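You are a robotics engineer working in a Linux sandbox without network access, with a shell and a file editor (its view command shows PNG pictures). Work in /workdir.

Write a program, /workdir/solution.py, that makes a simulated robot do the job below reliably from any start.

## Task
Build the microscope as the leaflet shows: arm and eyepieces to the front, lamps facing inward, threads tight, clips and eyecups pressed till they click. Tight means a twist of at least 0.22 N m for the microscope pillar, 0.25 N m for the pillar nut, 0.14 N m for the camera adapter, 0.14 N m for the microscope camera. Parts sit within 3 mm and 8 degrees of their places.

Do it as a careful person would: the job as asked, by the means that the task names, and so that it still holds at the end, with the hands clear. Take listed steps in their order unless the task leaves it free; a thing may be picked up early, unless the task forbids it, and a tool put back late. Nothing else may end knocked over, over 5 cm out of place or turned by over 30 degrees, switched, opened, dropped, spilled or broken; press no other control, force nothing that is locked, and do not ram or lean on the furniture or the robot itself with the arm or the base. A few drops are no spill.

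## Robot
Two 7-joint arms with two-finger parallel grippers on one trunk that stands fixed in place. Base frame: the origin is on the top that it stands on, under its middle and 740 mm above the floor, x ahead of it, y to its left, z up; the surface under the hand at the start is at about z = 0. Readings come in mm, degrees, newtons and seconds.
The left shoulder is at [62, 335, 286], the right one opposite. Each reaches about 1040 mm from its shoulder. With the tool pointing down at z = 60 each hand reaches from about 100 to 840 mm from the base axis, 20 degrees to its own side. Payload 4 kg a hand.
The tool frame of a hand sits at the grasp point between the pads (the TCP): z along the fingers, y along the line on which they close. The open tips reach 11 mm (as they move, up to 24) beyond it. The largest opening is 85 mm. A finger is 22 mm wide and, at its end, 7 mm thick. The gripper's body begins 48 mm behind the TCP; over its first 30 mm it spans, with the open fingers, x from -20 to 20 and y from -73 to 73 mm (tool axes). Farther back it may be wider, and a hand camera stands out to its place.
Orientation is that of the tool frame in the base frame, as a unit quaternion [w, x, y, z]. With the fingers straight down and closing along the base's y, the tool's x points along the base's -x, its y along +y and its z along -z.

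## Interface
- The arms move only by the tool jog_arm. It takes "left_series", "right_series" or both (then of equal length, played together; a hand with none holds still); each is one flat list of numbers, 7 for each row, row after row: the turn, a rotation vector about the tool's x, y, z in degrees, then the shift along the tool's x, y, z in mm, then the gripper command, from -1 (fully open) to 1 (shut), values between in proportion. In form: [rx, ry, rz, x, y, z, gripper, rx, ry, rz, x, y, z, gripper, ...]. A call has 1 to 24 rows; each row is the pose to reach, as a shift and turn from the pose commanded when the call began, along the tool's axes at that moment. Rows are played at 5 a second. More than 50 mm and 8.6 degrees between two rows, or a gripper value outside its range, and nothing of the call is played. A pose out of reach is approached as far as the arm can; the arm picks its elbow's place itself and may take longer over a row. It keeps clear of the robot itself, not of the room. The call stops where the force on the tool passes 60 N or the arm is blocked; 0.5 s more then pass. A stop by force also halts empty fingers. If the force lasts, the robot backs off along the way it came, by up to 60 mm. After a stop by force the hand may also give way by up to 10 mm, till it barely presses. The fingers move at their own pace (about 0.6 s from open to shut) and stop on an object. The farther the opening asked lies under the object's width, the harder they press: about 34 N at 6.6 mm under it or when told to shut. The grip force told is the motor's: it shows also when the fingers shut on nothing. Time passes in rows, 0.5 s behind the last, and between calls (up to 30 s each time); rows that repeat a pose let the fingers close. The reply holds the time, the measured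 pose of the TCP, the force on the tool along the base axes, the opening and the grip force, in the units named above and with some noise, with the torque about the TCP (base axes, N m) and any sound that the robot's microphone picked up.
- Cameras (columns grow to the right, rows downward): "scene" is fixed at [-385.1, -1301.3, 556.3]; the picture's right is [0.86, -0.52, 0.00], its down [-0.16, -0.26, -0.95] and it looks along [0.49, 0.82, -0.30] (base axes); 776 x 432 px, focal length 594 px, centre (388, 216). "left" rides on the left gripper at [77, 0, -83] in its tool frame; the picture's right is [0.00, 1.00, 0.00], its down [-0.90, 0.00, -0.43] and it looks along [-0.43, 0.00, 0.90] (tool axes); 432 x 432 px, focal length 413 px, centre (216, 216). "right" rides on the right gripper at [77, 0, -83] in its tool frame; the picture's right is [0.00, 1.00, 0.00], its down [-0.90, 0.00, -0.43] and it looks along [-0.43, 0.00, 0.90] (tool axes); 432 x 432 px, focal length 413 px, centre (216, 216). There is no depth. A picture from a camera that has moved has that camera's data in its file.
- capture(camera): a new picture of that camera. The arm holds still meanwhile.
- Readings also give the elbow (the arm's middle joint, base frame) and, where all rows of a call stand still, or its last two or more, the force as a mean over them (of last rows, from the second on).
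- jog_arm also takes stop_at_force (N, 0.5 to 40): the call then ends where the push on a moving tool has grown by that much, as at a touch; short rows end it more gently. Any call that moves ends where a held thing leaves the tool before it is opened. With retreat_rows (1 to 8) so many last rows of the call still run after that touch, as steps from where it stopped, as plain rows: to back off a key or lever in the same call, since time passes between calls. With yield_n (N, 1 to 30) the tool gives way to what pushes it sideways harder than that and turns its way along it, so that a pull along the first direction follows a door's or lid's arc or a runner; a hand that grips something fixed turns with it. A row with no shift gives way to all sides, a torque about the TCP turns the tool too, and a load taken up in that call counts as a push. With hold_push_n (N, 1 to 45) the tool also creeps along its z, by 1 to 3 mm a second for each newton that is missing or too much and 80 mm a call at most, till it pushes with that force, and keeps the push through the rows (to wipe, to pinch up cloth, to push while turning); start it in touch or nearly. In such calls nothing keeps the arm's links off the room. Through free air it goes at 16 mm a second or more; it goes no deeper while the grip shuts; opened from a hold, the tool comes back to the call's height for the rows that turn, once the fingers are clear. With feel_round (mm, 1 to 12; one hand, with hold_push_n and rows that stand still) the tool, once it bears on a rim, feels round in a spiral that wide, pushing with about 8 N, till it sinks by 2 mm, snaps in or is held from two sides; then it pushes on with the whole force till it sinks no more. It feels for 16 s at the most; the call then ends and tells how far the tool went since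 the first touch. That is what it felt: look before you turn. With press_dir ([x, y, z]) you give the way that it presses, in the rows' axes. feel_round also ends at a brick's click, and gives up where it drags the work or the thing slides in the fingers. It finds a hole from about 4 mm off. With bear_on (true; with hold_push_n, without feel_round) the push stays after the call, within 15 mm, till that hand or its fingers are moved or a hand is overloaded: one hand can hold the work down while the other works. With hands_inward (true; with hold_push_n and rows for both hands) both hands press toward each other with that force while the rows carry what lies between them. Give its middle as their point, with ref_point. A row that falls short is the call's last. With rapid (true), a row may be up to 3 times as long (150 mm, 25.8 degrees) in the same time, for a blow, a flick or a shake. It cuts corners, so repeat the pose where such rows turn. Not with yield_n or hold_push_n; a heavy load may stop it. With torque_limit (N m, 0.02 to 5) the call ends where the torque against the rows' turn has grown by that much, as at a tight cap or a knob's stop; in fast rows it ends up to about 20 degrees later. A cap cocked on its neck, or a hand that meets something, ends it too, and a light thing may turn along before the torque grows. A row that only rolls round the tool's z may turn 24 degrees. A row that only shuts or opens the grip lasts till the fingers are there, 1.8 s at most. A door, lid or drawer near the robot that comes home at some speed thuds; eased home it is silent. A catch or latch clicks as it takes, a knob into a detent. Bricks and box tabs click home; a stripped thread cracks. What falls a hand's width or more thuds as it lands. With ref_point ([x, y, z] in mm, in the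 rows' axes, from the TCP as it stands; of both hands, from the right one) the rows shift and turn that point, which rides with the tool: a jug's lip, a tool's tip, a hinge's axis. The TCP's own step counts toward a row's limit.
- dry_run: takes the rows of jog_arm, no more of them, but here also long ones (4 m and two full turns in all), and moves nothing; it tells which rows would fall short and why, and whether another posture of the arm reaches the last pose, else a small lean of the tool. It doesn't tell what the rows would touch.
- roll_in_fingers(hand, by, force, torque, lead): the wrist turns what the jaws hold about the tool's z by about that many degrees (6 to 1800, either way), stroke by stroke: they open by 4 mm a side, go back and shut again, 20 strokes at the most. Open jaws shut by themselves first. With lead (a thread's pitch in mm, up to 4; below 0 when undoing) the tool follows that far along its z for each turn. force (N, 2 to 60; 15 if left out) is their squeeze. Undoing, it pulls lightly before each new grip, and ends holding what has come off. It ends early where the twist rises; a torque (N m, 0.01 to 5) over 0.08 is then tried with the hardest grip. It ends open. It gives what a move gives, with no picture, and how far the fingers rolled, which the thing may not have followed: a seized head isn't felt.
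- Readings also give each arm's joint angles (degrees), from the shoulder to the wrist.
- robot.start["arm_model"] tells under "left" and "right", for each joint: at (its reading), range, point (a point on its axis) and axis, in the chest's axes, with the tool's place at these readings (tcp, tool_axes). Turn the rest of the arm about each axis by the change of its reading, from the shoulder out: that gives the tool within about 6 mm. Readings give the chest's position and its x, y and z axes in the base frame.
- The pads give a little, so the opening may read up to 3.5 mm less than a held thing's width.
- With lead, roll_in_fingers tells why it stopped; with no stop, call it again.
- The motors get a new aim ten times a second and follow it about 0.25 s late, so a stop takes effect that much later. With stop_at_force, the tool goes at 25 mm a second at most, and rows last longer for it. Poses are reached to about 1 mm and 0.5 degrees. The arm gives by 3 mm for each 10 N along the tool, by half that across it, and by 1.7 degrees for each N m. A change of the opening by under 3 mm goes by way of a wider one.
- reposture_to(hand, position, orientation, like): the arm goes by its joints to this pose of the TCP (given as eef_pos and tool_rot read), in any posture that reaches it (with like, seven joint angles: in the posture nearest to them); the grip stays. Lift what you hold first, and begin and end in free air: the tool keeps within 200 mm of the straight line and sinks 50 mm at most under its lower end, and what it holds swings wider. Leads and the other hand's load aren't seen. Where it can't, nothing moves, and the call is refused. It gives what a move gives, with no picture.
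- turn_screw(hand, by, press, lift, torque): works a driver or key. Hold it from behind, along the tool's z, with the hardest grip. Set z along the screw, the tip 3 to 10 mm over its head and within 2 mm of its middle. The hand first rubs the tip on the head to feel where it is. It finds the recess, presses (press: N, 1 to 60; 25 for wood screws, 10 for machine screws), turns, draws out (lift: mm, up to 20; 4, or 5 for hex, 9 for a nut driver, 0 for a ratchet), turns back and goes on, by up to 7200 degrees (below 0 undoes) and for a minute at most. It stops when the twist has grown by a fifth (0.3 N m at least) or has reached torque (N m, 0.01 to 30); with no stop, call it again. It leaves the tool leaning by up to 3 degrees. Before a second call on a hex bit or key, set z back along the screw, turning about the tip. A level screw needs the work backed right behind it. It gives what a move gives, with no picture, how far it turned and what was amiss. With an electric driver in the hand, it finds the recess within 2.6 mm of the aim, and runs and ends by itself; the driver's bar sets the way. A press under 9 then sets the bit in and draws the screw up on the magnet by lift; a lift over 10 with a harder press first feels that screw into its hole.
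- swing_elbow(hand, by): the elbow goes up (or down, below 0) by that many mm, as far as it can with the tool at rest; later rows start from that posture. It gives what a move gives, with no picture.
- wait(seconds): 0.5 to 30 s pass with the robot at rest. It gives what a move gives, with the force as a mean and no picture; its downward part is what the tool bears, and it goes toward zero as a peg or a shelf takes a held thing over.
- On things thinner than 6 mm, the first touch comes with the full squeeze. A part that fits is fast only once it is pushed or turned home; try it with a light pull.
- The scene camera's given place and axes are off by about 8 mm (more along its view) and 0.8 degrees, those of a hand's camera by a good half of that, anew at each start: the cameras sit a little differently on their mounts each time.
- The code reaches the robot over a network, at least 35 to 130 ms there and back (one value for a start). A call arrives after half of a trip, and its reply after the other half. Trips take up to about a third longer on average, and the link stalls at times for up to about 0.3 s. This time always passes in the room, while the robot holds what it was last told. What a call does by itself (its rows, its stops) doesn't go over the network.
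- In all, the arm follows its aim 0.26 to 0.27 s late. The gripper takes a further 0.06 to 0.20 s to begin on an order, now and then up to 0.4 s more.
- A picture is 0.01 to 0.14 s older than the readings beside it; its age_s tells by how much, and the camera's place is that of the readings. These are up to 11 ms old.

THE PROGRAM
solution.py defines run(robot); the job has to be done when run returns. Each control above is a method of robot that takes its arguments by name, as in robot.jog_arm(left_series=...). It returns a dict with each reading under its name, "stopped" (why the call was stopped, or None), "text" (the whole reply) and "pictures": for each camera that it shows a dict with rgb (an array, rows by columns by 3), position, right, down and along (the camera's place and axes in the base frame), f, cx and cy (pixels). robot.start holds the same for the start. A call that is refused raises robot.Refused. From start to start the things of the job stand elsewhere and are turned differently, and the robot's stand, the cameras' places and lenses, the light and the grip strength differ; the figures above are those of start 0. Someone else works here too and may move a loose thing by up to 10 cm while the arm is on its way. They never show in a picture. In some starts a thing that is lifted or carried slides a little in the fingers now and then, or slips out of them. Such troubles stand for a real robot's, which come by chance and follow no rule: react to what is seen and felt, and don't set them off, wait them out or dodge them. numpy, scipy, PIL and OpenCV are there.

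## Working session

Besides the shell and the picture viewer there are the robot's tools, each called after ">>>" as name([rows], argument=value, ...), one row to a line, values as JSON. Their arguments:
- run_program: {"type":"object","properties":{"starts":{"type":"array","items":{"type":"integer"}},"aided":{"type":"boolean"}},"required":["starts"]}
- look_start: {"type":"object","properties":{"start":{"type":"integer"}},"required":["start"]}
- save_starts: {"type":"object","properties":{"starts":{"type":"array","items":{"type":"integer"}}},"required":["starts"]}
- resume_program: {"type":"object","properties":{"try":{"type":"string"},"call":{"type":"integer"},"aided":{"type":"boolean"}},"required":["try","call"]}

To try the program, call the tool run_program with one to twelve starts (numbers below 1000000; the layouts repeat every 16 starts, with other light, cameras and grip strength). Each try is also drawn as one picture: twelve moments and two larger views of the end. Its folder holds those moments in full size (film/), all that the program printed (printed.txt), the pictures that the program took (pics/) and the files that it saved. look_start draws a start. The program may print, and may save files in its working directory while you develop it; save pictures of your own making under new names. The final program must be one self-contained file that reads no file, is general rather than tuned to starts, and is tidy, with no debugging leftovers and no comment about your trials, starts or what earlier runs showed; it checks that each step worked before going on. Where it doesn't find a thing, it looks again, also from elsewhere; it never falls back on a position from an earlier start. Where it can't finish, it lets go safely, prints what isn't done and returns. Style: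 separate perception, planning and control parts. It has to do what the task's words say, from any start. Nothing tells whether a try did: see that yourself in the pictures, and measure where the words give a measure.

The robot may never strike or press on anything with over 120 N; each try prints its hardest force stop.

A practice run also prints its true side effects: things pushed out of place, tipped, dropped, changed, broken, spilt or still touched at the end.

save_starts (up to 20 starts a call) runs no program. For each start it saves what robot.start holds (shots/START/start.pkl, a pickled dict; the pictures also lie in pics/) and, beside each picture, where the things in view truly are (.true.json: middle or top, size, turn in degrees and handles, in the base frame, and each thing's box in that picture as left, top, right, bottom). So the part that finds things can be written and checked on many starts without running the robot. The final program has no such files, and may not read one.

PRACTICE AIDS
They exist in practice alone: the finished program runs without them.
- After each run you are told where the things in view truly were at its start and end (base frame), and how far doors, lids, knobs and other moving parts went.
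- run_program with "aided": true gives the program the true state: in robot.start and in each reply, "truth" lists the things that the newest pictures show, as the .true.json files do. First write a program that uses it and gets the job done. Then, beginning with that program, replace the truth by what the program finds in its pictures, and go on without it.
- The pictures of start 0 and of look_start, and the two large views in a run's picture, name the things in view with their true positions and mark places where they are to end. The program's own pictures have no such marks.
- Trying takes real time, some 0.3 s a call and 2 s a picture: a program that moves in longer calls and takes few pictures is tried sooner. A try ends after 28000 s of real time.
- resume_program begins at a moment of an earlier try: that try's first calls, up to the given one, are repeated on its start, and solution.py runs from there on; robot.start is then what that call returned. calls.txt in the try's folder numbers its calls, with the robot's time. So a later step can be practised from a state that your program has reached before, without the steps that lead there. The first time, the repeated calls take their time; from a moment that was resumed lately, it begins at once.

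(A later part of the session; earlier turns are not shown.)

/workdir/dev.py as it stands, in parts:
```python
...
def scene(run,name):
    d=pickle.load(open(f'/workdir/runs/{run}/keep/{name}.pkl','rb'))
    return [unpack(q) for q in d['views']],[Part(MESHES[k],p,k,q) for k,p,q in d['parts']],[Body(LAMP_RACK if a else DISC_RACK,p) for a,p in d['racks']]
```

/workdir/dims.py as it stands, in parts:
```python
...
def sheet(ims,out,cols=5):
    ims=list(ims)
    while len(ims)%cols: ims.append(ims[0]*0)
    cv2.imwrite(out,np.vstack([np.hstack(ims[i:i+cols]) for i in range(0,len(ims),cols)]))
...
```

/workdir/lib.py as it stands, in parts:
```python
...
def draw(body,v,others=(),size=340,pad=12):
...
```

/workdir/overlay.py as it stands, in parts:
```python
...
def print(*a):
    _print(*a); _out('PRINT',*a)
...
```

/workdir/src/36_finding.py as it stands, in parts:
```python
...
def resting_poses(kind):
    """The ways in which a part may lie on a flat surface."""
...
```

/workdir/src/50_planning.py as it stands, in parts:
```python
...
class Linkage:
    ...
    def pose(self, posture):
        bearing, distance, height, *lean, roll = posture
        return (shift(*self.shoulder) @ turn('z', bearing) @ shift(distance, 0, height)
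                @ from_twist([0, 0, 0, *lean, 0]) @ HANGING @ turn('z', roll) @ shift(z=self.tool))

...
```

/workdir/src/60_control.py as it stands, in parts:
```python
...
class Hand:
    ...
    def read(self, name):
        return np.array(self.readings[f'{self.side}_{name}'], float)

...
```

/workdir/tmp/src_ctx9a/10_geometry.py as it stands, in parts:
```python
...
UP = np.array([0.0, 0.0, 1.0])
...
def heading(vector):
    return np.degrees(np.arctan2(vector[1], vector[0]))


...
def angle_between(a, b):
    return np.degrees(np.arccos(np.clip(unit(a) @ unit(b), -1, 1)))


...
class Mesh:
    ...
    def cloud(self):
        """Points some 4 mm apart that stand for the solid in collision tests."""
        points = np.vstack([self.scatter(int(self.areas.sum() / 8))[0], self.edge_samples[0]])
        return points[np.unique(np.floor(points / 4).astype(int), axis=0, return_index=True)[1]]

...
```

```bash
cd /workdir && cat src/50_planning.py
```

```text
# ======================================================================
# Planning
# ======================================================================

HANGING = turn('x', 180)


class Linkage:
    """What an arm reaches with its elbow up.  A posture is six numbers: the bearing,
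    distance and height of the wrist from the shoulder, the tool's lean (two) and its roll."""

    NEAREST, FARTHEST = 252, 729        # the wrist from the shoulder
    OVERHEAD = 100                      # the wrist from the upright line through the shoulder, at the least

    def __init__(self, start, side):
        model = start['arm_model'][side]
        points, axes = np.array(model['point']), np.array(model['axis'])
        self.shoulder = np.r_[points[0, :2], points[1, 2]] + start['chest position']
        self.upper = abs((points[3] - points[1]) @ axes[2])
        self.fore = abs((points[5] - points[3]) @ axes[4])
        self.tool = abs((model['tcp'] - points[5]) @ axes[6])
        self.signs = np.sign(axes[0, 2]) * np.array([1, 0, -1, 0, -1, 0, -1]) + [0, 1, 0, 1, 0, 1, 0]

    def wrist(self, pose):
        return pose[..., :3, 3] - self.tool * pose[..., :3, 2]

    def posture(self, pose):
        x, y, z = self.wrist(pose) - self.shoulder
        bearing = heading((x, y))
        local = turn('z', -bearing) @ pose
        lean = unit(np.array([local[1, 2], -local[0, 2]])) * angle_between(local[:3, 2], -UP)
        roll = -heading((from_twist(np.r_[0, 0, 0, -lean, 0]) @ local)[:3, 0])
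        return np.r_[bearing, np.hypot(x, y), z, lean, roll]

    def pose(self, posture):
        bearing, distance, height, *lean, roll = posture
        return (shift(*self.shoulder) @ turn('z', bearing) @ shift(distance, 0, height)
                @ from_twist([0, 0, 0, *lean, 0]) @ HANGING @ turn('z', roll) @ shift(z=self.tool))

    def within_reach(self, posture):
        """The posture with the wrist drawn in or pushed out as far as it must be."""
        limits = np.sqrt(np.maximum(np.square([self.NEAREST, self.FARTHEST]) - posture[2] ** 2, self.OVERHEAD ** 2))
        return np.r_[posture[0], np.clip(posture[1], *limits), posture[2:]]

    def joints(self, poses):
        """The joint angles (times the signs, as the arm reads them); NaN where the wrist is out of reach."""
        x, y, z = (self.wrist(poses) - self.shoulder).T
        span = np.sqrt(x * x + y * y + z * z)
        span = np.where((self.NEAREST - 3 < span) & (span < self.FARTHEST + 3), span, np.nan)
        elbow = np.arccos((span ** 2 - self.upper ** 2 - self.fore ** 2) / (2 * self.upper * self.fore))
        lift = np.arccos(z / span) - np.arctan2(self.fore * np.sin(elbow), self.upper + self.fore * np.cos(elbow))
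        bearing = np.arctan2(y, x)
        xs, ys, zs = poses[..., 0, :3].T, poses[..., 1, :3].T, poses[..., 2, :3].T
        outward, across = xs * np.cos(bearing) + ys * np.sin(bearing), ys * np.cos(bearing) - xs * np.sin(bearing)
        cos, sin = np.cos(lift + elbow), np.sin(lift + elbow)
        under, along = outward * cos - zs * sin, outward * sin + zs * cos
        twist, bend = np.arctan2(across[2], under[2]), np.arccos(np.clip(along[2], -1, 1))
        roll, flip = np.arctan2(-along[1], along[0]), np.abs(twist) > np.radians(110)
        angles = [bearing, lift, 0 * lift, elbow, twist + np.pi * flip, np.where(flip, -bend, bend), roll + np.pi * flip]
        return wrap(np.degrees(angles))

    def elbow(self, joints):
        return self.shoulder + apply(turn('z', joints[0]) @ turn('y', joints[1]), [0, 0, self.upper])

    def strain(self, poses):
        """How awkward poses are; infinite where the arm doesn't reach them."""
        bearing, _, _, elbow, twist, bend, roll = self.joints(poses)
        distance = np.linalg.norm((self.wrist(poses) - self.shoulder)[..., :2], axis=-1)
        reached = ((abs(bearing) < 150) & (abs(bend) < 112) & (abs(roll) < 160) & (abs(wrap(twist + roll)) < 165)
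                   & (distance > self.OVERHEAD))
        cost = (ramp(elbow, 40, 15) + ramp(elbow, 132, 143) + ramp(abs(roll), 45, 120) + ramp(bend, 25, 0) / 2
                + ramp(abs(bend), 95, 112) + ramp(abs(twist), 30, 100) + ramp(abs(bearing), 90, 140)
                + ramp(distance, 2 * self.OVERHEAD, self.OVERHEAD))
        return np.where(reached, cost, np.inf)


def ramp(value, start, end):
    """A cost that is 0 up to the start, and has grown to 1 at the end."""
    return np.maximum((value - start) / (end - start), 0) ** 2


class Room:
    """The things that a hand must keep clear of, as a cloud of points above the desk.
    With some slack, the hand may brush them by that much."""

    FAR = 30.0

    def __init__(self, clouds, slack=0.0):
        self.points, self.slack = np.vstack(clouds).astype(np.float32), slack
        self.high = self.points[self.points[:, 2] > 170]

    def around(self, pose, radius=330):
        """The part of the room that matters for work at a pose."""
        close = np.linalg.norm(self.points[:, :2] - pose[:2, 3], axis=1) < radius
        return Room([self.points[close], self.high], self.slack)

    def clearance(self, pose, boxes, desk=True):
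        """The least distance from some boxes, which ride on a pose, to the things and to the desk."""
        middles, halves = boxes.mean(2), np.ptp(boxes, axis=2) / 2
        local = (self.points - pose[:3, 3].astype(np.float32)) @ pose[:3, :3].astype(np.float32)
        low, high = boxes[..., 0].min(0) - self.FAR, boxes[..., 1].max(0) + self.FAR
        for axis in (1, 0, 2):
            local = local[(local[:, axis] > low[axis]) & (local[:, axis] < high[axis])]
        result = self.FAR
        if len(local):
            outside = np.abs(local[:, None] - middles) - halves
            distance = np.sqrt(np.square(np.maximum(outside, 0)).sum(2).min()) + min(outside.max(2).min(), 0)
            result = min(result, distance + self.slack)
        if desk:
            result = min(result, (pose[2, 3] + middles @ pose[2, :3] - halves @ np.abs(pose[2, :3])).min())
        return result

    def blocks_sight(self, eye, target):
        """Whether things stand in the line from a camera to a target."""
        way = unit(eye - target)
        along = (self.points - target) @ way
        return ((along > 70) & (np.square(self.points - target).sum(1) - along ** 2 < 15 ** 2)).any()

    def arm_clearance(self, linkage, pose):
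        """The least distance from the links between the gripper and the elbow."""
        joints = linkage.joints(pose)
        if np.isnan(joints[1]):
            return -np.inf
        chain = [apply(pose, [0, 0, -220]), linkage.wrist(pose), linkage.elbow(joints)]
        result = min(chain[0][2], chain[1][2])
        for a, b in zip(chain, chain[1:]):
            share = np.clip((self.high - a) @ (b - a) / ((b - a) @ (b - a)), 0, 1)
            result = np.linalg.norm(self.high - a - share[:, None] * (b - a), axis=1).min(initial=result)
        return result - 55


def arm_cloud(linkage, pose):
    """Points round the links of an arm that holds its tool at a pose."""
    chain = [linkage.shoulder, linkage.elbow(linkage.joints(pose)), linkage.wrist(pose), pose[:3, 3]]
    spine = np.vstack([np.linspace(a, b, 12) for a, b in zip(chain, chain[1:])])
    return (spine[:, None] + 75 * unit(np.array(list(itertools.product((-1, 0, 1), repeat=3)), float))).reshape(-1, 3)


def swept_back(boxes, distance):
    """The room that some boxes take as they come in along their z."""
    boxes = boxes.copy()
    boxes[:, 2, 0] -= distance
    return boxes


def load_box(mesh, pose):
    """The bounds of a held part in the tool frame."""
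    points = apply(pose, mesh.cloud)
    return np.c_[points.min(0), points.max(0)][None]


def camera_pose(target, distance, azimuth, slant):
    """A camera that looks down at a target from one side."""
    return shift(*target) @ turn('z', azimuth) @ turn('y', slant) @ shift(z=distance) @ HANGING @ turn('z', 90)


STAND_OFF = 80.0      # a hand looks at a part from this far back, and comes in from there
TILTS = (0, 15, -15, 25, -25, 35, -35, 45, -45, 55, -55, 70, -70, 90, -90)
SIDES = ('left', 'right')


@dataclass(eq=False)
class Grasp:
    """The fingers on a part, tilted from the axis of a grip; a shallow grasp suits a part that lies on its side.
    The pose is the tool's, in the part's frame."""
    grip: Grip
    azimuth: float
    tilt: float
    shallow: bool = False

    def __post_init__(self):
        grip = self.grip
        sin, cos = np.sin(np.radians(abs(self.tilt))), np.cos(np.radians(self.tilt))
        self.depth = max(22 * cos - 11 * max(1 - abs(self.tilt) / 40, 0), 8)
        if self.shallow:
            self.depth = min(self.depth, grip.width / 2 + grip.room - 2)
        corner, slope = 22 * cos - self.depth, sin / max(cos, 1e-6)
        lowest = grip.floor - max(corner - grip.shoulder, 0) * slope
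        start = lowest + max(corner, 0) * slope
        self.length = min(grip.top - start, 38 / max(cos, 1e-6), 22 / max(sin, 1e-6))
        frame = turn(*grip.turned) @ shift(grip.centre) @ turn('z', self.azimuth)
        self.contact = apply(frame, [0, 0, start + self.length / 2])
        tip = shift(np.sign(self.tilt) * (corner - 11 * cos), 0, lowest + 11 * sin) @ turn('y', self.tilt) @ HANGING
        self.pose = frame @ tip @ shift(z=-fingertip_reach(grip.width))

    def opening(self, gape=10):
        return min(self.grip.width + gape, 85)

    def fits(self, own):
        """Whether the fingers hold the part, and the hand comes in clear of the rest of it."""
        return (self.length > 2.5 and own.clearance(self.pose, hand_boxes(self.grip.width), desk=False) > -1.5
                and own.clearance(self.pose, swept_back(hand_boxes(self.opening()), STAND_OFF), desk=False) > 0.4)


@lru_cache(maxsize=4)
def possible_grasps(kind, grips):
    """The grasps that some grips allow on a kind of part."""
    own, families, drawbacks = Room([MESHES[kind].cloud]), [], []
    for (rank, grip), tilt, shallow in itertools.product(enumerate(grips), TILTS, (False, True)):
        if shallow and (abs(tilt) < 30 or Grasp(grip, 0, tilt).depth == Grasp(grip, 0, tilt, True).depth):
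            continue
        grasps = [Grasp(grip, azimuth, tilt, shallow) for azimuth in grip.azimuths]
        for family in [[grasp] for grasp in grasps] if SYMMETRY[kind] == 360 else [grasps]:
            if family[0].fits(own):
                families.append(family)
                drawbacks.append(min(rank, 2) * 0.75 + 2 * ramp(family[0].length, min(grip.top - grip.floor, 10), 2.5))
    return GraspSet(kind, families, drawbacks)


class GraspSet:
    """Families of grasps on a kind of part.  Those of one family differ by a turn after which
    the part looks the same, so that it may be taken with one and left with another."""

    def __init__(self, kind, families, drawbacks):
        self.kind, self.drawbacks = kind, np.array(drawbacks)
        self.grasps = [grasp for family in families for grasp in family]
        self.bounds = np.cumsum([0, *map(len, families)])
        self.poses = np.array([grasp.pose for grasp in self.grasps])
        self.levers = np.array([(MESHES[kind].mass_centre - grasp.contact) / max(grasp.length, 8) for grasp in self.grasps])
        boxes = {family[0].grip: hand_boxes(family[0].grip.width) for family in families}
        boxes = np.array([boxes[grasp.grip] for grasp in self.grasps])
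        self.middles, self.halves = boxes.mean(3), np.ptp(boxes, axis=3) / 2

    def heights(self, tools):
        """How high each box of the hand is, for the tool's pose in each grasp."""
        rows = tools[:, None, 2]
        return rows[..., 3] + (self.middles * rows[..., :3] - self.halves * np.abs(rows[..., :3])).sum(2)


@dataclass(eq=False)
class Station:
    """A part's pose where it is taken or left, the way by which it leaves or comes, the height of
    the surface under it, and the cost of using that place.  A thread is worked along its axis.
    The sweep is how far the hand is to turn the part there, clockwise."""
    pose: np.ndarray
    way: np.ndarray
    floor: float = 0.0
    fee: float = 0.0
    threaded: bool = False
    part: Part = None
    sweep: float = 0.0

    def swept(self, tool, share=1.0):
        return self.pose @ turn('z', -share * self.sweep) @ inverse(self.pose) @ tool


def station_of(part):
    return Station(part.pose, 40 * UP, min(part.cloud[:, 2].min(), 20), part=part)


@dataclass
class Berth:
    """A hand at a station: its grasp, and how wide the fingers may open there."""
    station: Station
    grasp: Grasp
    opening: float

    @property
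    def tool(self):
        return self.station.pose @ self.grasp.pose

    def distance_from(self, body):
        return Room([body.cloud]).clearance(self.tool, swept_back(hand_boxes(self.opening), STAND_OFF), desk=False)


@dataclass
class Transfer:
    """How a hand takes a part and where it leaves it."""
    side: str
    start: Berth
    end: Berth
    cost: float

    @property
    def goal(self):
        return self.end.tool @ inverse(self.start.grasp.pose)


class Site:
    """What each grasp costs at a station, for each hand.  The costs are guessed
    from the arms' reach, and checked against the things round about on demand."""

    GUESS = 0.7

    def __init__(self, planner, grasps, station, rooms):
        self.planner, self.grasps, self.station, self.rooms = planner, grasps, station, rooms
        self.tools = tools = station.pose @ grasps.poses
        heights = grasps.heights(tools) - station.floor
        lean = np.degrees(np.arccos(np.clip(-tools[:, :3, 2] @ unit(station.way), -1, 1)))
        torque = (np.cross(grasps.levers @ station.pose[:3, :3].T, WEIGHTS[grasps.kind] * UP) * tools[:, :3, 1]).sum(1)
        shared = self.GUESS + lean / 60 + 2 * ramp(np.abs(torque) / (0.27 * planner.strength), 0.2, 0.9)
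        usable = (heights[:, :4].min(1) > 0.5) & (heights[:, 4:].min(1) > 2.5) & (lean < (1 if station.threaded else 100))
        self.costs = np.full((len(SIDES), len(tools)), np.inf)
        for costs, side in zip(self.costs, SIDES):
            strains = [planner.linkages[side].strain(poses) for poses in self.stages(tools[usable])]
            costs[usable] = shared[usable] + np.max(strains, axis=0)
        for side, tool, penalty in planner.shunned:
            alike = (tools[:, :3, :3] * tool[:3, :3]).sum((1, 2)) > 2.85
            self.costs[SIDES.index(side), alike & (np.linalg.norm(tools[:, :3, 3] - tool[:3, 3], axis=1) < 12)] += penalty
        self.openings = np.zeros(self.costs.shape)
        self.table = np.minimum.reduceat(self.costs, grasps.bounds[:-1], axis=1)

    def stages(self, tool):
        return tool, tool @ shift(z=-STAND_OFF), self.station.swept(shift(*self.station.way) @ tool)

    @cached_property
    def surroundings(self):
        return [self.rooms[side].around(self.station.pose) for side in SIDES]

    def berth(self, hand, family):
        """The best berth of a family, after as many checks as it takes to know it."""
        first, last = self.grasps.bounds[family:family + 2]
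        while True:
            best = first + self.costs[hand, first:last].argmin()
            self.table[hand, family] = self.costs[hand, best]
            if self.openings[hand, best] or self.costs[hand, best] == np.inf:
                return Berth(self.station, self.grasps.grasps[best], self.openings[hand, best])
            cost, self.openings[hand, best] = self.check(hand, self.grasps.grasps[best], self.tools[best])
            self.costs[hand, best] += cost - self.GUESS

    def check(self, hand, grasp, tool):
        """The cost of the tight spots as the hand comes in open and moves the part along its way, and the opening."""
        room, station, way, shut = self.surroundings[hand], self.station, self.station.way, hand_boxes(grasp.grip.width)
        for gape, cost in ((10, 0.0), (6, 1.0), (3.5, 3.0)):
            opened = hand_boxes(grasp.opening(gape))
            tips = room.clearance(tool, np.vstack([swept_back(opened[:4], STAND_OFF), shut[:2]]))
            rest = room.clearance(tool, swept_back(opened[4:], STAND_OFF)) if tips > -3 else -9
            if not -3.5 < min(tips - 0.5, rest - 2.5) <= 0:
                break
        for share in np.linspace(0, 1, int(np.linalg.norm(way) // 30 + abs(station.sweep) // 8) + 2)[1:]:
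            moved = station.swept(shift(*way * share) @ tool, share)
            rest = min(rest, room.clearance(moved, shut[2:])) if rest > 2.5 else 0
        linkage = self.planner.linkages[SIDES[hand]]
        links = min(room.arm_clearance(linkage, pose) for pose in self.stages(tool)) if rest > 2.5 and tips > 0.5 else 0
        cost += 2 * ramp(rest, 16, 2.5) + ramp(tips, 6, 0) / 2 + ramp(links, 60, 10)
        return cost if links > 10 else np.inf, grasp.opening(gape)


def cheapest_chain(sources, stops, targets, drawbacks):
    """The cost and the legs of the best way from a source to a target, by up to three stops, as the
    sites' tables have it.  A leg holds the site it starts from, the one it ends at, a hand and a family."""
    ends, best = stops + targets, (np.inf, [])
    tables, fees = np.array([site.table.ravel() for site in ends]), np.array([site.station.fee for site in ends])
    leaving, chains = np.array([site.table.ravel() + site.station.fee for site in sources]), [[] for _ in sources]
    for starts in [sources, *[stops] * 3 * bool(stops)]:
        origins = leaving.argmin(0)
        arriving = leaving.min(0) + np.tile(drawbacks, len(SIDES)) + tables
        costs = arriving.min(1) + fees
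        chains = [chains[origins[column]] + [(starts[origins[column]], end, *divmod(column, len(drawbacks)))]
                  for end, column in zip(ends, arriving.argmin(1))]
        last = len(stops) + costs[len(stops):].argmin()
        best = min(best, (costs[last], chains[last]), key=lambda entry: entry[0])
        leaving = (costs[:, None] + tables)[:len(stops)]
        if leaving.min(initial=np.inf) + tables[len(stops):].min() >= best[0]:
            break
    return best


class Planner:
    """Chooses grasps, and places to look from."""

    DEAREST = 32.0

    def __init__(self, linkages, mounts):
        self.linkages, self.mounts = linkages, mounts
        self.strength = 17.0
        self.shunned = []       # a hand, a pose of its tool that has given trouble, and the cost of trying it again

    def transfer(self, kind, source, stops, targets, rooms):
        """The first transfer on the best way for a part from a source to one of the targets,
        if need be by stops where it is put down and taken anew."""
        grasps = possible_grasps(kind, GRIPS[kind])
        sources, stops, targets = ([Site(self, grasps, station, rooms) for station in stations]
                                   for stations in ([source], stops, targets))
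        while targets:
            cost, legs = cheapest_chain(sources, stops, targets, grasps.drawbacks)
            if cost > self.DEAREST:
                break
            visits = [(site, hand, family) for *sites, hand, family in legs for site in sites]
            if all(self.confirms(*visit) for visit in [visits[0], *visits[:0:-1]]):
                start, end, hand, family = legs[0]
                return Transfer(SIDES[hand], start.berth(hand, family), end.berth(hand, family), cost)
        return None

    @staticmethod
    def confirms(site, hand, family):
        guess = site.table[hand, family]
        site.berth(hand, family)
        return site.table[hand, family] <= guess

    def delivery(self, kind, side, grasp, stations, rooms):
        """The best berth at one of some stations for a hand that has its grasp already, or None."""
        hand, grasps = SIDES.index(side), GraspSet(kind, [[grasp]], [0])
        sites = [Site(self, grasps, station, rooms) for station in stations]
        while sites:
            site = min(sites, key=lambda site: site.table[hand, 0] + site.station.fee)
            if site.table[hand, 0] == np.inf:
                break
            if self.confirms(site, hand, 0):
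                return site.berth(hand, 0)
        return None

    def hold(self, station, grips, rooms):
        """The best way to take hold of a part that stays where it is."""
        site = Site(self, possible_grasps(station.part.kind, grips), station, rooms)
        while True:
            costs = site.table + site.grasps.drawbacks
            hand, family = np.unravel_index(costs.argmin(), costs.shape)
            if costs.min() > self.DEAREST:
                return None
            if self.confirms(site, hand, family):
                return Transfer(SIDES[hand], site.berth(hand, family), site.berth(hand, family), costs.min())

    def viewpoint(self, side, room, target, distance, slant, roll):
        """The cost and the tool's pose of a look at a target, as near to a roll of the wrist as may be."""
        linkage = self.linkages[side]
        azimuth = heading(target[:2] - linkage.shoulder[:2]) + roll
        variants = list(itertools.product((0, -20, 20, -45, 45, -70, 70), (1, 0.9, 1.15), (0, -15, 15, -35, 30)))
        cameras = np.array([camera_pose(target, distance * share, azimuth + extra, slant + more) for extra, share, more in variants])
        tools = cameras @ inverse(self.mounts[side])
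        costs = linkage.strain(tools) + np.abs(np.array(variants) - [0, 1, 0]) @ [1 / 100, 2, 1 / 20]
        best = np.inf, None
        for cost, camera, tool in sorted(zip(costs, cameras, tools), key=lambda option: option[0]):
            if cost >= min(best[0], 4):
                break
            if min(room.clearance(tool, hand_boxes(85)), room.arm_clearance(linkage, tool)) > 20:
                best = min(best, (cost + 2 * room.blocks_sight(camera[:3, 3], target), tool), key=lambda option: option[0])
        return best


class Router:
    """Finds a way for a hand, as poses, that passes over the things between a start and a goal."""

    def __init__(self, linkage, room, boxes, start, goal):
        self.linkage, self.room, self.boxes, self.start, self.goal = linkage, room, boxes, start, goal
        self.ends = [(pose[:3, 3], room.clearance(pose, boxes) - 2) for pose in (start, goal)]
        self.margin = None

    def find(self, loaded):
        first, last = self.linkage.posture(self.start), self.linkage.posture(self.goal)
        for self.margin in (25, 12, 5):
            way = loaded and self.margin > 20 and self.low_first(first, last) or self.along(first, last)
            for height in np.arange(max(self.start[2, 3], self.goal[2, 3]), 620, 45):
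                way = way or self.over(first, last, height)
            if way:
                return [self.start, *way[1:-1], self.goal]
        return None

    def low_first(self, first, last):
        """Low over the desk, where a part would not fall far, and up to a high goal only near it."""
        for rise, share in itertools.product((35, 70, 105), (0.8, 0.65, 0.5, 0.35)):
            if self.goal[2, 3] > self.start[2, 3] + rise + 60:
                near_goal = first + share * (last - first)
                corners = [np.r_[posture[:2], height, posture[3:]] for posture, height in
                           ((first, first[2] + rise), (near_goal, first[2] + rise), (near_goal, last[2]))]
                way = self.along(first, *corners, last)
                if way:
                    return way
        return None

    def over(self, first, last, height):
        """Up to a height, across at it, if need be with the arm drawn in or stretched, and down."""
        a, up = self.climb(first, height - self.start[2, 3])
        b, down = self.climb(last, height - self.goal[2, 3]) if up else (None, None)
        if down:
            for distance in (None, min(a[1], b[1]), max(a[1], b[1])):
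                bends = [np.r_[end[0], distance, end[2:]] for end in (a, b) if distance]
                across = self.along(a, *bends, b)
                if across:
                    return up + across + down[::-1]
        return None

    def climb(self, posture, rise):
        """The posture reached and the way up to it: straight, or after a step aside where things are close."""
        steps = [(0, 0), (0, 60), (9, 0), (-9, 0), (0, -60), (9, 60), (-9, 60)]
        for step in steps[:1 if self.margin > 20 else None]:
            aside = posture + np.r_[step, min(rise, 30), 0, 0, 0]
            top = posture + np.r_[step, rise, 0, 0, 0]
            way = self.along(posture, aside, top)
            if way:
                return top, way
        return None, None

    def along(self, *postures):
        """The poses on straight lines through some postures, or None if one isn't clear."""
        poses = []
        for a, b in zip(postures, postures[1:]):
            size = np.abs(b - a) * [0.017 * max(a[1], b[1]), 1, 1, 6, 6, 2]
            poses += [self.linkage.pose(self.linkage.within_reach(posture))
                      for posture in np.linspace(a, b, int(np.linalg.norm(size) // 20) + 2)]
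        return poses if all(map(self.clear, poses[::4] + poses)) else None

    def clear(self, pose):
        wanted = min(self.margin, *(room + 0.1 * np.linalg.norm(pose[:3, 3] - end) for end, room in self.ends))
        return self.room.clearance(pose, self.boxes) > wanted and self.room.arm_clearance(self.linkage, pose) > min(wanted, 10)
```

```bash
cd /workdir && cat dev.py overlay.py t3.py; ls runs/036_start77 runs/036_start77/keep | head -80; ls runs/036_start77/state
```

```text
exec(open('/workdir/lib.py').read())
import json,os
RUNS=sorted([os.path.basename(p) for p in glob.glob('/workdir/runs/02[78]_start*')],key=lambda r:int(r.split('start')[1])%16)
def load_survey(run):
    d=pickle.load(open(f'/workdir/runs/{run}/survey.pkl','rb')); out=[]
    for q in d['views']:
        T=q['told']; v=View(dict(rgb=q['rgb'],position=T[:3,3],right=T[:3,0],down=T[:3,1],along=T[:3,2],f=q["f"],cx=216,cy=216),q["side"])
        v.own_parts=[Body(Mesh([block(*b,DARK) for b in finger_boxes(q['width'])]),q['hand'])]; v.side=q['side']; v.d=q; out.append(v)
    return out,d['start']
NAMES={'microscope base':'base','stage disc':'disc','stage clip':'clip','side lamp':'lamp','microscope pillar':'pillar','riser sleeve':'sleeve','focus arm':'arm','pillar collar':'collar','pillar nut':'nut','zoom body':'zoom','viewing head':'head','relay lens':'relay','camera adapter':'adapter','microscope camera':'camera','eyepiece':'eyepiece','eyecup':'eyecup'}
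def truth(n):
    out=[]
    for f in glob.glob(f'/workdir/shots/{n%16}/pics/*.true.json'):
        T=json.load(open(f)); T=T['things'] if isinstance(T,dict) else T
        for t in T:
            e=(NAMES.get(t['name'],t['name']),tuple(t['centre']))
            if e not in out: out.append(e)
    return out
def calibrated(n):
    r=RUNS[n]; V,s=load_survey(r); f=f'/workdir/tmp/cal_{r}.pkl'
    if not os.path.exists(f): calibrate(V,{'left':np.eye(4),'right':np.eye(4)}); pickle.dump([v.pose for v in V],open(f,'wb'))
    for v,p in zip(V,pickle.load(open(f,'rb'))): v.pose=p
    return V,s
def fixtures(s): return [Body(PEDESTAL,shift(*Linkage(s,k).shoulder[:2])) for k in('left','right')]+[Body(MAST,np.eye(4))]
def ortho(v,c,r=70,z=0,size=260):
    g=np.linspace(r,-r,size); X,Y=np.meshgrid(g,g,indexing='ij')
    px=v.project(np.stack([X+c[0],Y+c[1],0*X+z],-1))[0].astype(np.float32)
    return (255*(cv2.remap(v.rgb[...,::-1].copy(),px[...,0],px[...,1],cv2.INTER_CUBIC)/255)**.8).astype(np.uint8)
def unpack(q):
    T=q['told']; v=View(dict(rgb=cv2.imdecode(q['jpg'],1),position=T[:3,3],right=T[:3,0],down=T[:3,1],along=T[:3,2],f=q['f'],cx=216,cy=216),q['side']); v.pose=q['pose']
    v.own_parts=[Body(MESHES[k] if k else Mesh([block(*b,DARK) for b in finger_boxes(w)]),p) for k,p,w in q['own']]
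    return v
def kept(run,name):
    d=pickle.load(open(glob.glob(f'/workdir/runs/{run}/keep/{name}*.pkl')[0],'rb'))
    return Body(MESHES[d['kind']],d['pose']),[unpack(q) for q in d['views']],{n:Part(MESHES[k],p,k) for n,k,p in d['built']}
def scene(run,name):
    d=pickle.load(open(f'/workdir/runs/{run}/keep/{name}.pkl','rb'))
    return [unpack(q) for q in d['views']],[Part(MESHES[k],p,k,q) for k,p,q in d['parts']],[Body(LAMP_RACK if a else DISC_RACK,p) for a,p in d['racks']]
import pickle as _pk, os as _os, time as _time
np.set_printoptions(precision=2,suppress=True,linewidth=200)
class Watched:
    me=None
    def __init__(s,r): s.r=r; s.n=0; s.start=r.start; s.Refused=r.Refused; s.t=r.start.get('time',0); s.last_text=''; Watched.me=s; s.kept=0; s.t0=_time.time()
    def __getattr__(s,k):
        f=getattr(s.r,k)
        def g(**a):
            s.n+=1; r=f(**a); s.t=r.get('time',s.t); s.last_text=r['text'][-260:]
            if r.get('stopped') and not any(o in a for o in('stop_at_force','torque_limit')): _out('  STOPPED',k,r['stopped'])
            snd=r.get('sound') or r.get('heard')
            if snd: _out('  SOUND',snd)
            return r
        return g
def _fmt(a): return '%.2f'%a if isinstance(a,(float,np.floating)) else str(a)
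def _out(*a):
    w=Watched.me
    with open('log.txt','a') as f: f.write('%4d %6.0f '%(w.n,w.t)+' '.join(map(_fmt,a))+'\n')
def _draw(body,v,size=300):
    o=Outline(body,v)
    if not len(o.index): return np.zeros((size,size,3),np.uint8)
    c=(o.pixels.min(0)+o.pixels.max(0))/2; r=np.ptp(o.pixels,axis=0).max()/2+14; k=size/2/r
    im=cv2.warpAffine(v.rgb[...,::-1].copy(),np.array([[k,0,size/2-k*c[0]],[0,k,size/2-k*c[1]]]),(size,size),flags=cv2.INTER_CUBIC)
    im=(255*(im/255)**.75).astype(np.uint8)
    for p,ff in zip((o.pixels-c)*k+size/2,o.nearest(np.zeros(len(o.index)),1.0)[1]): cv2.circle(im,(int(p[0]*16),int(p[1]*16)),11,(0,255,0) if ff>.3 else (0,0,255),-1,cv2.LINE_AA,4)
    return im
def _kind(mesh): return next((k for k,m in [*MESHES.items(),*LANDMARKS.items()] if m is mesh),None)
def _pack(v):
    own=[(_kind(b.mesh),b.pose,None if _kind(b.mesh) else 2*float(np.abs(b.mesh.quads[:12,:,1]).min())) for b in v.own_parts]
    return dict(jpg=cv2.imencode('.png',v.rgb)[1],told=v.told,pose=v.pose,f=v.focal,side=v.camera,own=own)
def log(*a,keep=None):
    w=Watched.me
    if keep:
        name='k%04d_%d'%(w.n,w.kept); w.kept+=1; a=(*a,name); _os.makedirs('keep',exist_ok=True)
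        cv2.imwrite(f'keep/{name}.jpg',np.hstack([_draw(keep[0],v) for v in keep[1:]]))
        _pk.dump(dict(kind=_kind(keep[0].mesh),pose=keep[0].pose,views=[_pack(v) for v in keep[1:]],built=[(n,p.kind,p.pose) for n,p in w.job.desk.built.items()]),open(f'keep/{name}.pkl','wb'))
    _out(*a)
def log_parts(desk,views,kind=None):
    w=Watched.me; _os.makedirs('keep',exist_ok=True)
    _pk.dump(dict(views=[_pack(v) for v in views],parts=[(p.kind,p.pose,p.quality) for p in desk.parts],racks=[(r.mesh is LAMP_RACK,r.pose) for r in desk.racks]),open('keep/s%04d.pkl'%w.n,'wb'))
    _out('parts; missing',list(desk.missing()),'racks',len(desk.racks),'cpu %.0f'%_time.process_time(),' | '.join('%s %d,%d,%.0f L%d q%.2f'%(p.kind,*p.pose[:3,3],p.lean,p.quality) for p in desk.loose() if kind in(None,p.kind)))
def checkpoint(job,tasks):
    w=Watched.me; d=job.desk; _out('=====',tasks[0][0],'real %.0f cpu %.0f'%(_time.time()-w.t0,_time.process_time())); _os.makedirs('state',exist_ok=True)
    _pk.dump(dict(n=w.n,left=[t[0] for t in tasks],parts=[(p.kind,p.pose,p.quality) for p in d.parts],built={k:d.parts.index(p) for k,p in d.built.items()},racks=[(r.mesh is LAMP_RACK,r.pose) for r in d.racks],
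      clutter=d.clutter,covered=d.covered,twists=job.twists,strength=job.planner.strength,hands={k:(h.command,h.mount_error,h.mount) for k,h in job.crew.hands.items()},
      rd={k:v for k,v in job.crew.hands['left'].readings.items() if k not in('pictures','truth')}),open('state/%04d.pkl'%w.n,'wb'))
    if STOP_AT and STOP_AT in tasks[0][0]: raise Trouble('dev stop')
_State=_pk.load(open(RESUME,'rb')) if RESUME else None
if _State:
    _Hand_init=Hand.__init__
    def _init(s,robot,readings,sounds,side):
        for k,v in _State['rd'].items(): readings.setdefault(k,v)
        robot.start=dict(robot.start,arm_model=_State['rd']['arm_model'],**{'chest position':_State['rd']['chest position']})
        s.robot,s.readings,s.side,s.sounds=robot,readings,side,sounds; s.linkage=Linkage(robot.start,side); s.command,s.mount_error,s.mount=_State['hands'][side]
    Hand.__init__=_init
def resume(job,tasks):
    w=Watched.me; w.job=job; S=_State
    if not S: return False
    d=job.desk; w.n=S['n']; d.parts=[Part(MESHES[k],p,k,q) for k,p,q in S['parts']]; d.built={k:d.parts[i] for k,i in S['built'].items()}
    d.racks=[Body(LAMP_RACK if a else DISC_RACK,p) for a,p in S['racks']]; d.clutter,d.covered=S['clutter'],S['covered']; job.twists=S['twists']; job.planner.strength=S['strength']
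    while tasks[0][0]!=S['left'][0]: tasks.pop(0)
    return True
def fail_fast(job):
    w=Watched.me; w.fails=w.__dict__.get('fails',0)+1
    if w.fails>MAX_FAILS: job.clear_away=lambda:None; raise Trouble('dev: too many troubles')
_print=print
def print(*a):
    _print(*a); _out('PRINT',*a)
def log_plan(t):
    if t is None: return _out('plan NONE')
    g=t.start.grasp; k=t.start.station.part.kind
    _out('plan',k,t.side,'grip',GRIPS[k].index(g.grip) if g.grip in GRIPS[k] else '-','tilt',g.tilt,'az',g.azimuth,'len',float(g.length),'cost',float(t.cost),*(('via',t.end.station.pose[:2,3].round(),'up',t.end.station.pose[2,2]) if t.end.station.fee else ()))
def inject_drop(fitter,pose):
    w=Watched.me; h=fitter.hold; done=w.__dict__.setdefault('dropped',set()); rng=np.random.default_rng(w.n+int(abs(h.hand.pose[0,3])*10))
    if not DROPS or h.part.kind not in DROPS.split(',') or h.part.kind in done: return
    done.add(h.part.kind); r=fitter.crew.route(h.hand,h.hand.pose,h.tool_for(pose),np.vstack([hand_boxes(h.hand.width),load_box(h.part.mesh,h.load)]),loaded=True)
    rows=paced(r,46,8.); n=max(1,int(len(rows)*rng.uniform(.1,.8))); rows=rows[:min(n+3,22)]; org=h.hand.pose; v=h.hand.series(inverse(org)@rows); k=next(iter(v))
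    for i in range(max(len(rows)-3,0),len(rows)): v[k][7*i+6]=float(max(1-(h.hand.width+14)/42.5,-1))
    h.hand.call('jog_arm',**v); h.hand.rest(); h.hand.set_opening(0); _out('INJECTED DROP',h.part.kind,h.body.middle.round())
    raise Trouble('dev drop')
import fcntl as _fc
def _locked(f):
    def g(*a,**k):
        while True:
            for i in range(3):
                h=open('/tmp/stock%d.lock'%i,'w')
                try: _fc.flock(h,_fc.LOCK_EX|_fc.LOCK_NB)
                except OSError: h.close(); continue
                try: return f(*a,**k)
                finally: h.close()
            import select; select.select([],[],[],2)
    return g
Desk.take_stock=_locked(Desk.take_stock)
cv2.setNumThreads(1)
exec(open('/workdir/dev.py').read())
for n in map(int,sys.argv[1:]):
    V,s=calibrated(n); T=truth(n); t=time.time()
    D=Desk([Linkage(s,k).shoulder for k in('left','right')]); D.take_stock(V); F=D.parts
    def tag(q):
        nr=min(T,key=lambda e:np.linalg.norm(q.middle[:2]-e[1][:2])); d=np.linalg.norm(q.middle[:2]-nr[1][:2])
        return '%s %.2f'%(q.kind,q.quality)+(' L%d z%.1f'%(q.lean,q.pose[2,3]) if q.lean>5 else '')+((('' if d<3 else ' d%d'%d) if nr[0]==q.kind else ' ON-'+nr[0]) if d<30 else ' (%d,%d)'%tuple(q.middle[:2]))
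    print(n,'%.0fs'%(time.time()-t),list(D.missing()),len(D.racks),len(D.clutter),' | '.join(tag(q) for q in F if q.quality<.48 or 'ON-' in tag(q) or ' d' in tag(q) or ' L' in tag(q)))
    pickle.dump(dict(parts=[(q.kind,q.pose,q.quality) for q in F],racks=[(r.mesh is LAMP_RACK,r.pose) for r in D.racks],clutter=D.clutter,covered=D.covered),open(f'/workdir/tmp/desk_{n}.pkl','wb'))
runs/036_start77:
calls.txt
film
film.png
keep
log.txt
pics
printed.txt
solution.py
state

runs/036_start77/keep:
k0155_0.jpg
k0155_0.pkl
k0164_1.jpg
k0164_1.pkl
k0177_2.jpg
k0177_2.pkl
k0183_3.jpg
k0183_3.pkl
k0188_4.jpg
k0188_4.pkl
k0188_5.jpg
k0188_5.pkl
k0212_6.jpg
k0212_6.pkl
k0220_7.jpg
k0220_7.pkl
k0235_8.jpg
k0235_8.pkl
k0242_9.jpg
k0242_9.pkl
k0247_10.jpg
k0247_10.pkl
k0247_11.jpg
k0247_11.pkl
k0277_12.jpg
k0277_12.pkl
s0121.pkl
s0292.pkl
s0305.pkl
s0318.pkl
s0332.pkl
s0345.pkl
s0358.pkl
s0372.pkl
s0385.pkl
s0398.pkl
s0413.pkl
0155.pkl
0212.pkl
0277.pkl
```

```bash
cd /workdir && cp -r src tmp/src_run036; grep -v '^ *[0-9]* *[0-9]*   \(lower\|force\)' runs/036_start77/log.txt | cut -c1-260 | tail -70; cat runs/036_start77/printed.txt | tail -20
```

```text
 247    337 locate base [-0.65 -0.01  0.   -0.   -0.   -0.07] 0.81 1141 k0247_11
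 261    352   SOUND snap
 277    369 ===== straighten the first clip real 603 cpu 196
 277    369 locate first clip [ 0.21 -0.13 -0.    0.    0.   -0.14] 0.90 152 k0277_12
 277    369 skew first clip -0.14
 277    369 ===== make sure that the first clip holds real 603 cpu 196
 277    369 ===== fit the second clip real 603 cpu 196
 292    389 parts; missing [] racks 2 cpu 216 clip 270,-298,10 L103 q0.67
 292    389 plan NONE
 292    389 plan NONE
 292    389 plan NONE
 292    389 plan NONE
 292    389 PRINT Trying to fit the second clip: no hand can bring the clip to its place.
 305    426 parts; missing [] racks 2 cpu 240 clip 270,-299,10 L103 q0.63
 305    426 plan NONE
 305    426 plan NONE
 305    426 plan NONE
 305    426 plan NONE
 305    426 PRINT Trying to fit the second clip: no hand can bring the clip to its place.
 318    462 parts; missing [] racks 2 cpu 273 clip 270,-299,10 L103 q0.62
 318    462 plan NONE
 318    462 plan NONE
 318    462 plan NONE
 318    462 plan NONE
 318    462 PRINT Trying to fit the second clip: no hand can bring the clip to its place.
 332    506 parts; missing [] racks 2 cpu 310 clip 270,-298,10 L103 q0.69
 332    506 plan NONE
 332    506 plan NONE
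 332    506 plan NONE
 332    506 plan NONE
 332    506 PRINT Trying to fit the second clip: no hand can bring the clip to its place.
 345    548 parts; missing [] racks 2 cpu 346 clip 270,-298,10 L102 q0.67
 345    548 plan NONE
 345    548 plan NONE
 345    548 plan NONE
 345    548 plan NONE
 345    548 PRINT Trying to fit the second clip: no hand can bring the clip to its place.
 358    591 parts; missing [] racks 2 cpu 380 clip 270,-298,10 L103 q0.70
 358    591 plan NONE
 358    591 plan NONE
 358    591 plan NONE
 358    591 plan NONE
 358    591 PRINT Trying to fit the second clip: no hand can bring the clip to its place.
 372    635 parts; missing [] racks 2 cpu 411 clip 270,-299,9 L102 q0.65
 372    635 plan NONE
 372    635 plan NONE
 372    635 plan NONE
 372    635 plan NONE
 372    635 PRINT Trying to fit the second clip: no hand can bring the clip to its place.
 385    677 parts; missing [] racks 2 cpu 441 clip 270,-299,10 L103 q0.64
 385    677 plan NONE
 385    677 plan NONE
 385    677 plan NONE
 385    677 plan NONE
 385    677 PRINT Trying to fit the second clip: no hand can bring the clip to its place.
 398    719 parts; missing [] racks 2 cpu 469 clip 270,-298,10 L103 q0.66
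 398    719 plan NONE
 398    719 plan NONE
 398    719 plan NONE
 398    719 plan NONE
 398    719 PRINT Trying to fit the second clip: no hand can bring the clip to its place.
 413    761 parts; missing [] racks 2 cpu 499 clip 270,-298,10 L103 q0.69
 413    761 plan NONE
 413    761 plan NONE
 413    761 plan NONE
 413    761 plan NONE
 413    761 PRINT Trying to fit the second clip: no hand can bring the clip to its place.
 413    761 PRINT Giving up: dev: too many troubles.
 413    761 twists {}
 413    761 PRINT Not done: fit the second clip, straighten the second clip, make sure that the second clip holds, fit the first lamp, fit the second lamp, fit the pillar, make sure that the pillar is tight, fit the riser sleeve, fit the focus arm, fit the col
Trying to fit the second clip: no hand can bring the clip to its place.
Trying to fit the second clip: no hand can bring the clip to its place.
Trying to fit the second clip: no hand can bring the clip to its place.
Trying to fit the second clip: no hand can bring the clip to its place.
Trying to fit the second clip: no hand can bring the clip to its place.
Trying to fit the second clip: no hand can bring the clip to its place.
Trying to fit the second clip: no hand can bring the clip to its place.
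Trying to fit the second clip: no hand can bring the clip to its place.
Trying to fit the second clip: no hand can bring the clip to its place.
Trying to fit the second clip: no hand can bring the clip to its place.
Giving up: dev: too many troubles.
Not done: fit the second clip, straighten the second clip, make sure that the second clip holds, fit the first lamp, fit the second lamp, fit the pillar, make sure that the pillar is tight, fit the riser sleeve, fit the focus arm, fit the collar, fit the pillar nut, turn the arm to the front, fit the zoom body, fit the viewing head, straighten the head by the viewing head, fit the relay lens, fit the camera adapter, straighten the head by the camera adapter, fit the camera, turn the head to the front, fit the first eyepiece, fit the second eyepiece, fit the first eyecup, make sure that the first eyecup holds, fit the second eyecup, make sure that the second eyecup holds, make sure that the arm points to the front, make sure that the head points to the front.
```

```bash
cd /workdir && cat lib.py t5.py; cat > tmp/d1.py <<'E'
exec(open('/workdir/dev.py').read())
V,P,R=scene('036_start77','s0292')
c=[p for p in P if p.kind=='clip'][-1]
print(c.pose.round(2),c.cloud[:,2].min(), c.middle)
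for r in resting_poses('clip'): print(r.round(2), angle_between(r[:3,2],UP))
for r in R: print(r.pose[:3,3],heading(r.pose[:3,0]))
cv2.imwrite('tmp/a.png',np.hstack([draw(c,v) for v in V]+[cv2.resize(V[1].rgb[...,::-1],(300,300))]))
E
OMP_NUM_THREADS=1 python3 tmp/d1.py
```

```text
import glob,pickle,time,sys
for _f in sorted(glob.glob('/workdir/src/*.py')): exec(compile(open(_f).read(),_f,'exec'))
np.set_printoptions(precision=2,suppress=True,linewidth=160)
def loadv(f,width=None):
    d=pickle.load(open(f,'rb')); T=d['told']
    v=View(dict(rgb=d['rgb'],position=T[:3,3],right=T[:3,0],down=T[:3,1],along=T[:3,2],f=d['f'],cx=d['rgb'].shape[1]/2,cy=d['rgb'].shape[0]/2),d.get('side')); v.pose=d['pose']; v.d=d
    if d.get('hand') is not None and d.get('width') is not None: v.own_parts=[Body(Mesh([block(*b,DARK) for b in finger_boxes(d['width'])]),d['hand'])]
    return v
def draw(body,v,others=(),size=340,pad=12):
    o=Outline(body,v,others)
    if not len(o.index): return np.zeros((size,size,3),np.uint8)
    c=(o.pixels.min(0)+o.pixels.max(0))/2; r=np.ptp(o.pixels,axis=0).max()/2+pad; k=size/2/r
    im=cv2.warpAffine(v.rgb[...,::-1].copy(),np.array([[k,0,size/2-k*c[0]],[0,k,size/2-k*c[1]]]),(size,size),flags=cv2.INTER_CUBIC)
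    im=(255*(im/255)**.75).astype(np.uint8)
    pl,f=o.nearest(np.zeros(len(o.index)),1.0)
    for p,ff in zip((o.pixels-c)*k+size/2,f): cv2.circle(im,(int(p[0]*16),int(p[1]*16)),14,(0,255,0) if ff>.3 else (0,0,255),-1,cv2.LINE_AA,4)
    return im
def sheet(ims,out='/workdir/tmp/a.png',cols=5):
    ims=list(ims)
    while len(ims)%cols: ims.append(ims[0]*0)
    cv2.imwrite(out,np.vstack([np.hstack(ims[i:i+cols]) for i in range(0,len(ims),cols)]))
exec(open('/workdir/dev.py').read())
def log(*a,**k): pass
def log_plan(t): pass
class R:
    Refused=KeyError
def setup(n):
    r=R(); r.start=pickle.load(open(f'/workdir/runs/{RUNS[n]}/survey.pkl','rb'))['start']; job=Job(r); D=job.desk; C=job.crew; job.twists['pillar']=.3
    d=pickle.load(open(f'/workdir/tmp/desk_{n}.pkl','rb')); D.parts=[Part(MESHES[k],p,k,q) for k,p,q in d['parts']]; D.racks=[Body(LAMP_RACK if a else DISC_RACK,p) for a,p in d['racks']]
    for p in D.parts: p.pose=shift(z=max(-p.cloud[:,2].min(),0))@p.pose
    D.clutter,D.covered=d['clutter'],d['covered']; D.built['base']=next(p for p in D.parts if p.kind=='base'); out=[]
    for k,h in C.hands.items():
        h.readings[k+'_eef_pos']=C.parks[k][:3,3]; h.readings[k+'_tool_rot']=np.roll(Rotation.from_matrix(C.parks[k][:3,:3]).as_quat(),1); h.reaches=lambda p:True; h.robot.last_text=''
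    F=job.fitter; C.inspect=lambda p:p
    def desc(t):
        g=t.start.grasp; k=t.start.station.part.kind
        return '%s%s:%d/%.1f'%(t.side[0].upper(),GRIPS[k].index(g.grip) if g.grip in GRIPS[k] else '',g.tilt,t.cost)
    def take(t):
        p=t.start.station.part; out.append(p.kind[:4]+('*' if p.lean>8 else '')+' '+desc(t)); F.hold=Hold(None,p,None,0,None)
    def put(pose): F.hold.part.pose=pose; out[-1]+='>'
    F.take,F.put_down=take,put
    rooms=C.rooms
    def rooms2(w=(),clutter=True,slack=0):
        if not clutter: out.append('!C')
        return rooms(w,clutter,slack)
    C.rooms=rooms2
    return job,out,desc
if __name__=='__main__' and 't5' in sys.argv[0]:
  for n in map(int,sys.argv[1:]):
    job,out,desc=setup(n); D=job.desk; F=job.fitter; t=time.time()
    def hold(name,grip,sweep=0):
        p=D.built[name]; h=F.choose(partial(job.planner.hold,Station(p.pose,UP,part=p,sweep=sweep),grip),p); out.append('[%s %s]'%(name[-6:],desc(h) if h else 'NONE'))
    for st in STEPS[:int(os.environ.get('UPTO',99))]:
        seat=job.seat_of(st); job.planner.shunned.clear()
        def ins(step,spin):
            if abs(heading(spin[:3,0]))>10 and step.kind=='lamp': out[-1]+='@'
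            return job.seat_of(step)@spin
        job.insert=ins; F.seat=lambda *a:None; F.let_go=lambda:None
        try: job.bring(st); part=F.hold.part
        except Trouble as e:
            out.append(st.kind+' FAIL'); c=[p for p in D.loose() if p.kind==st.kind]
            if c: part=c[0]
            else: part=Part(MESHES[st.kind],seat,st.kind); D.parts.append(part)
        if job.planner.shunned: out[-1]+='(%d)'%len(job.planner.shunned)
        part.pose=seat; D.built[st.name]=part
        if st.name=='pillar': hold('pillar',(PILLAR_FOOT,),27)
        if st.kind=='nut': hold('focus arm',GRIPS['arm'][:2],4)
    if 'UPTO' not in os.environ: hold('camera',GRIPS['camera'][:2],5); hold('focus arm',GRIPS['arm'][:2],-2)
    print(n,'%.0fs'%(time.time()-t),', '.join(out),flush=True)
[[   0.63    0.18    0.76  270.55]
 [   0.78   -0.15   -0.61 -298.3 ]
 [   0.01    0.97   -0.23    9.65]
 [   0.      0.      0.      1.  ]] 0.0 [ 266.47 -318.11    7.35]
[[ 0.98  0.   -0.21  5.62]
 [ 0.    1.    0.   -0.  ]
 [ 0.21  0.    0.98  0.5 ]
 [ 0.    0.    0.    1.  ]] 12.114517648573164
[[  1.     0.05  -0.05   3.84]
 [  0.05   0.     1.   -11.56]
 [  0.05  -1.     0.     5.99]
 [  0.     0.     0.     1.  ]] 90.0
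[[ 1.   -0.05 -0.05  3.84]
 [-0.05  0.   -1.   11.56]
 [ 0.05  1.    0.    5.99]
 [ 0.    0.    0.    1.  ]] 90.0
[[  0.02   0.15   0.99 -11.52]
 [  0.15   0.98  -0.16   2.34]
 [ -0.99   0.16   0.     5.93]
 [  0.     0.     0.     1.  ]] 90.0
[[-0.97  0.   -0.25 -0.15]
 [ 0.    1.    0.   -0.  ]
 [ 0.25  0.   -0.97 19.65]
 [ 0.    0.    0.    1.  ]] 165.30980647032862
[ 372.38 -204.64   -0.  ] -78.80353698134779
[ 171.31 -208.47   -0.  ] 38.68585550608142Traceback (most recent call last):
  File "/workdir/tmp/d1.py", line 7, in <module>
    cv2.imwrite('tmp/a.png',np.hstack([draw(c,v) for v in V]+[cv2.resize(V[1].rgb[...,::-1],(300,300))]))
                            ~~~~~~~~~^^^^^^^^^^^^^^^^^^^^^^^^^^^^^^^^^^^^^^^^^^^^^^^^^^^^^^^^^^^^^^^^^^^
    return _nx.concatenate(arrs, 1, dtype=dtype, casting=casting)
           ~~~~~~~~~~~~~~~^^^^^^^^^^^^^^^^^^^^^^^^^^^^^^^^^^^^^^^
ValueError: all the input array dimensions except for the concatenation axis must match exactly, but along dimension 0, the array at index 0 has size 340 and the array at index 3 has size 300
```

```bash
cd /workdir && cat > tmp/d1.py <<'E'
exec(open('/workdir/dev.py').read())
V,P,R=scene('036_start77','s0292')
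c=[p for p in P if p.kind=='clip'][-1]
sheet([draw(c,v) for v in V]+[cv2.resize(v.rgb[...,::-1],(340,340)) for v in V],cols=3)
E
OMP_NUM_THREADS=1 python3 tmp/d1.py
```

```text
(no output)
```

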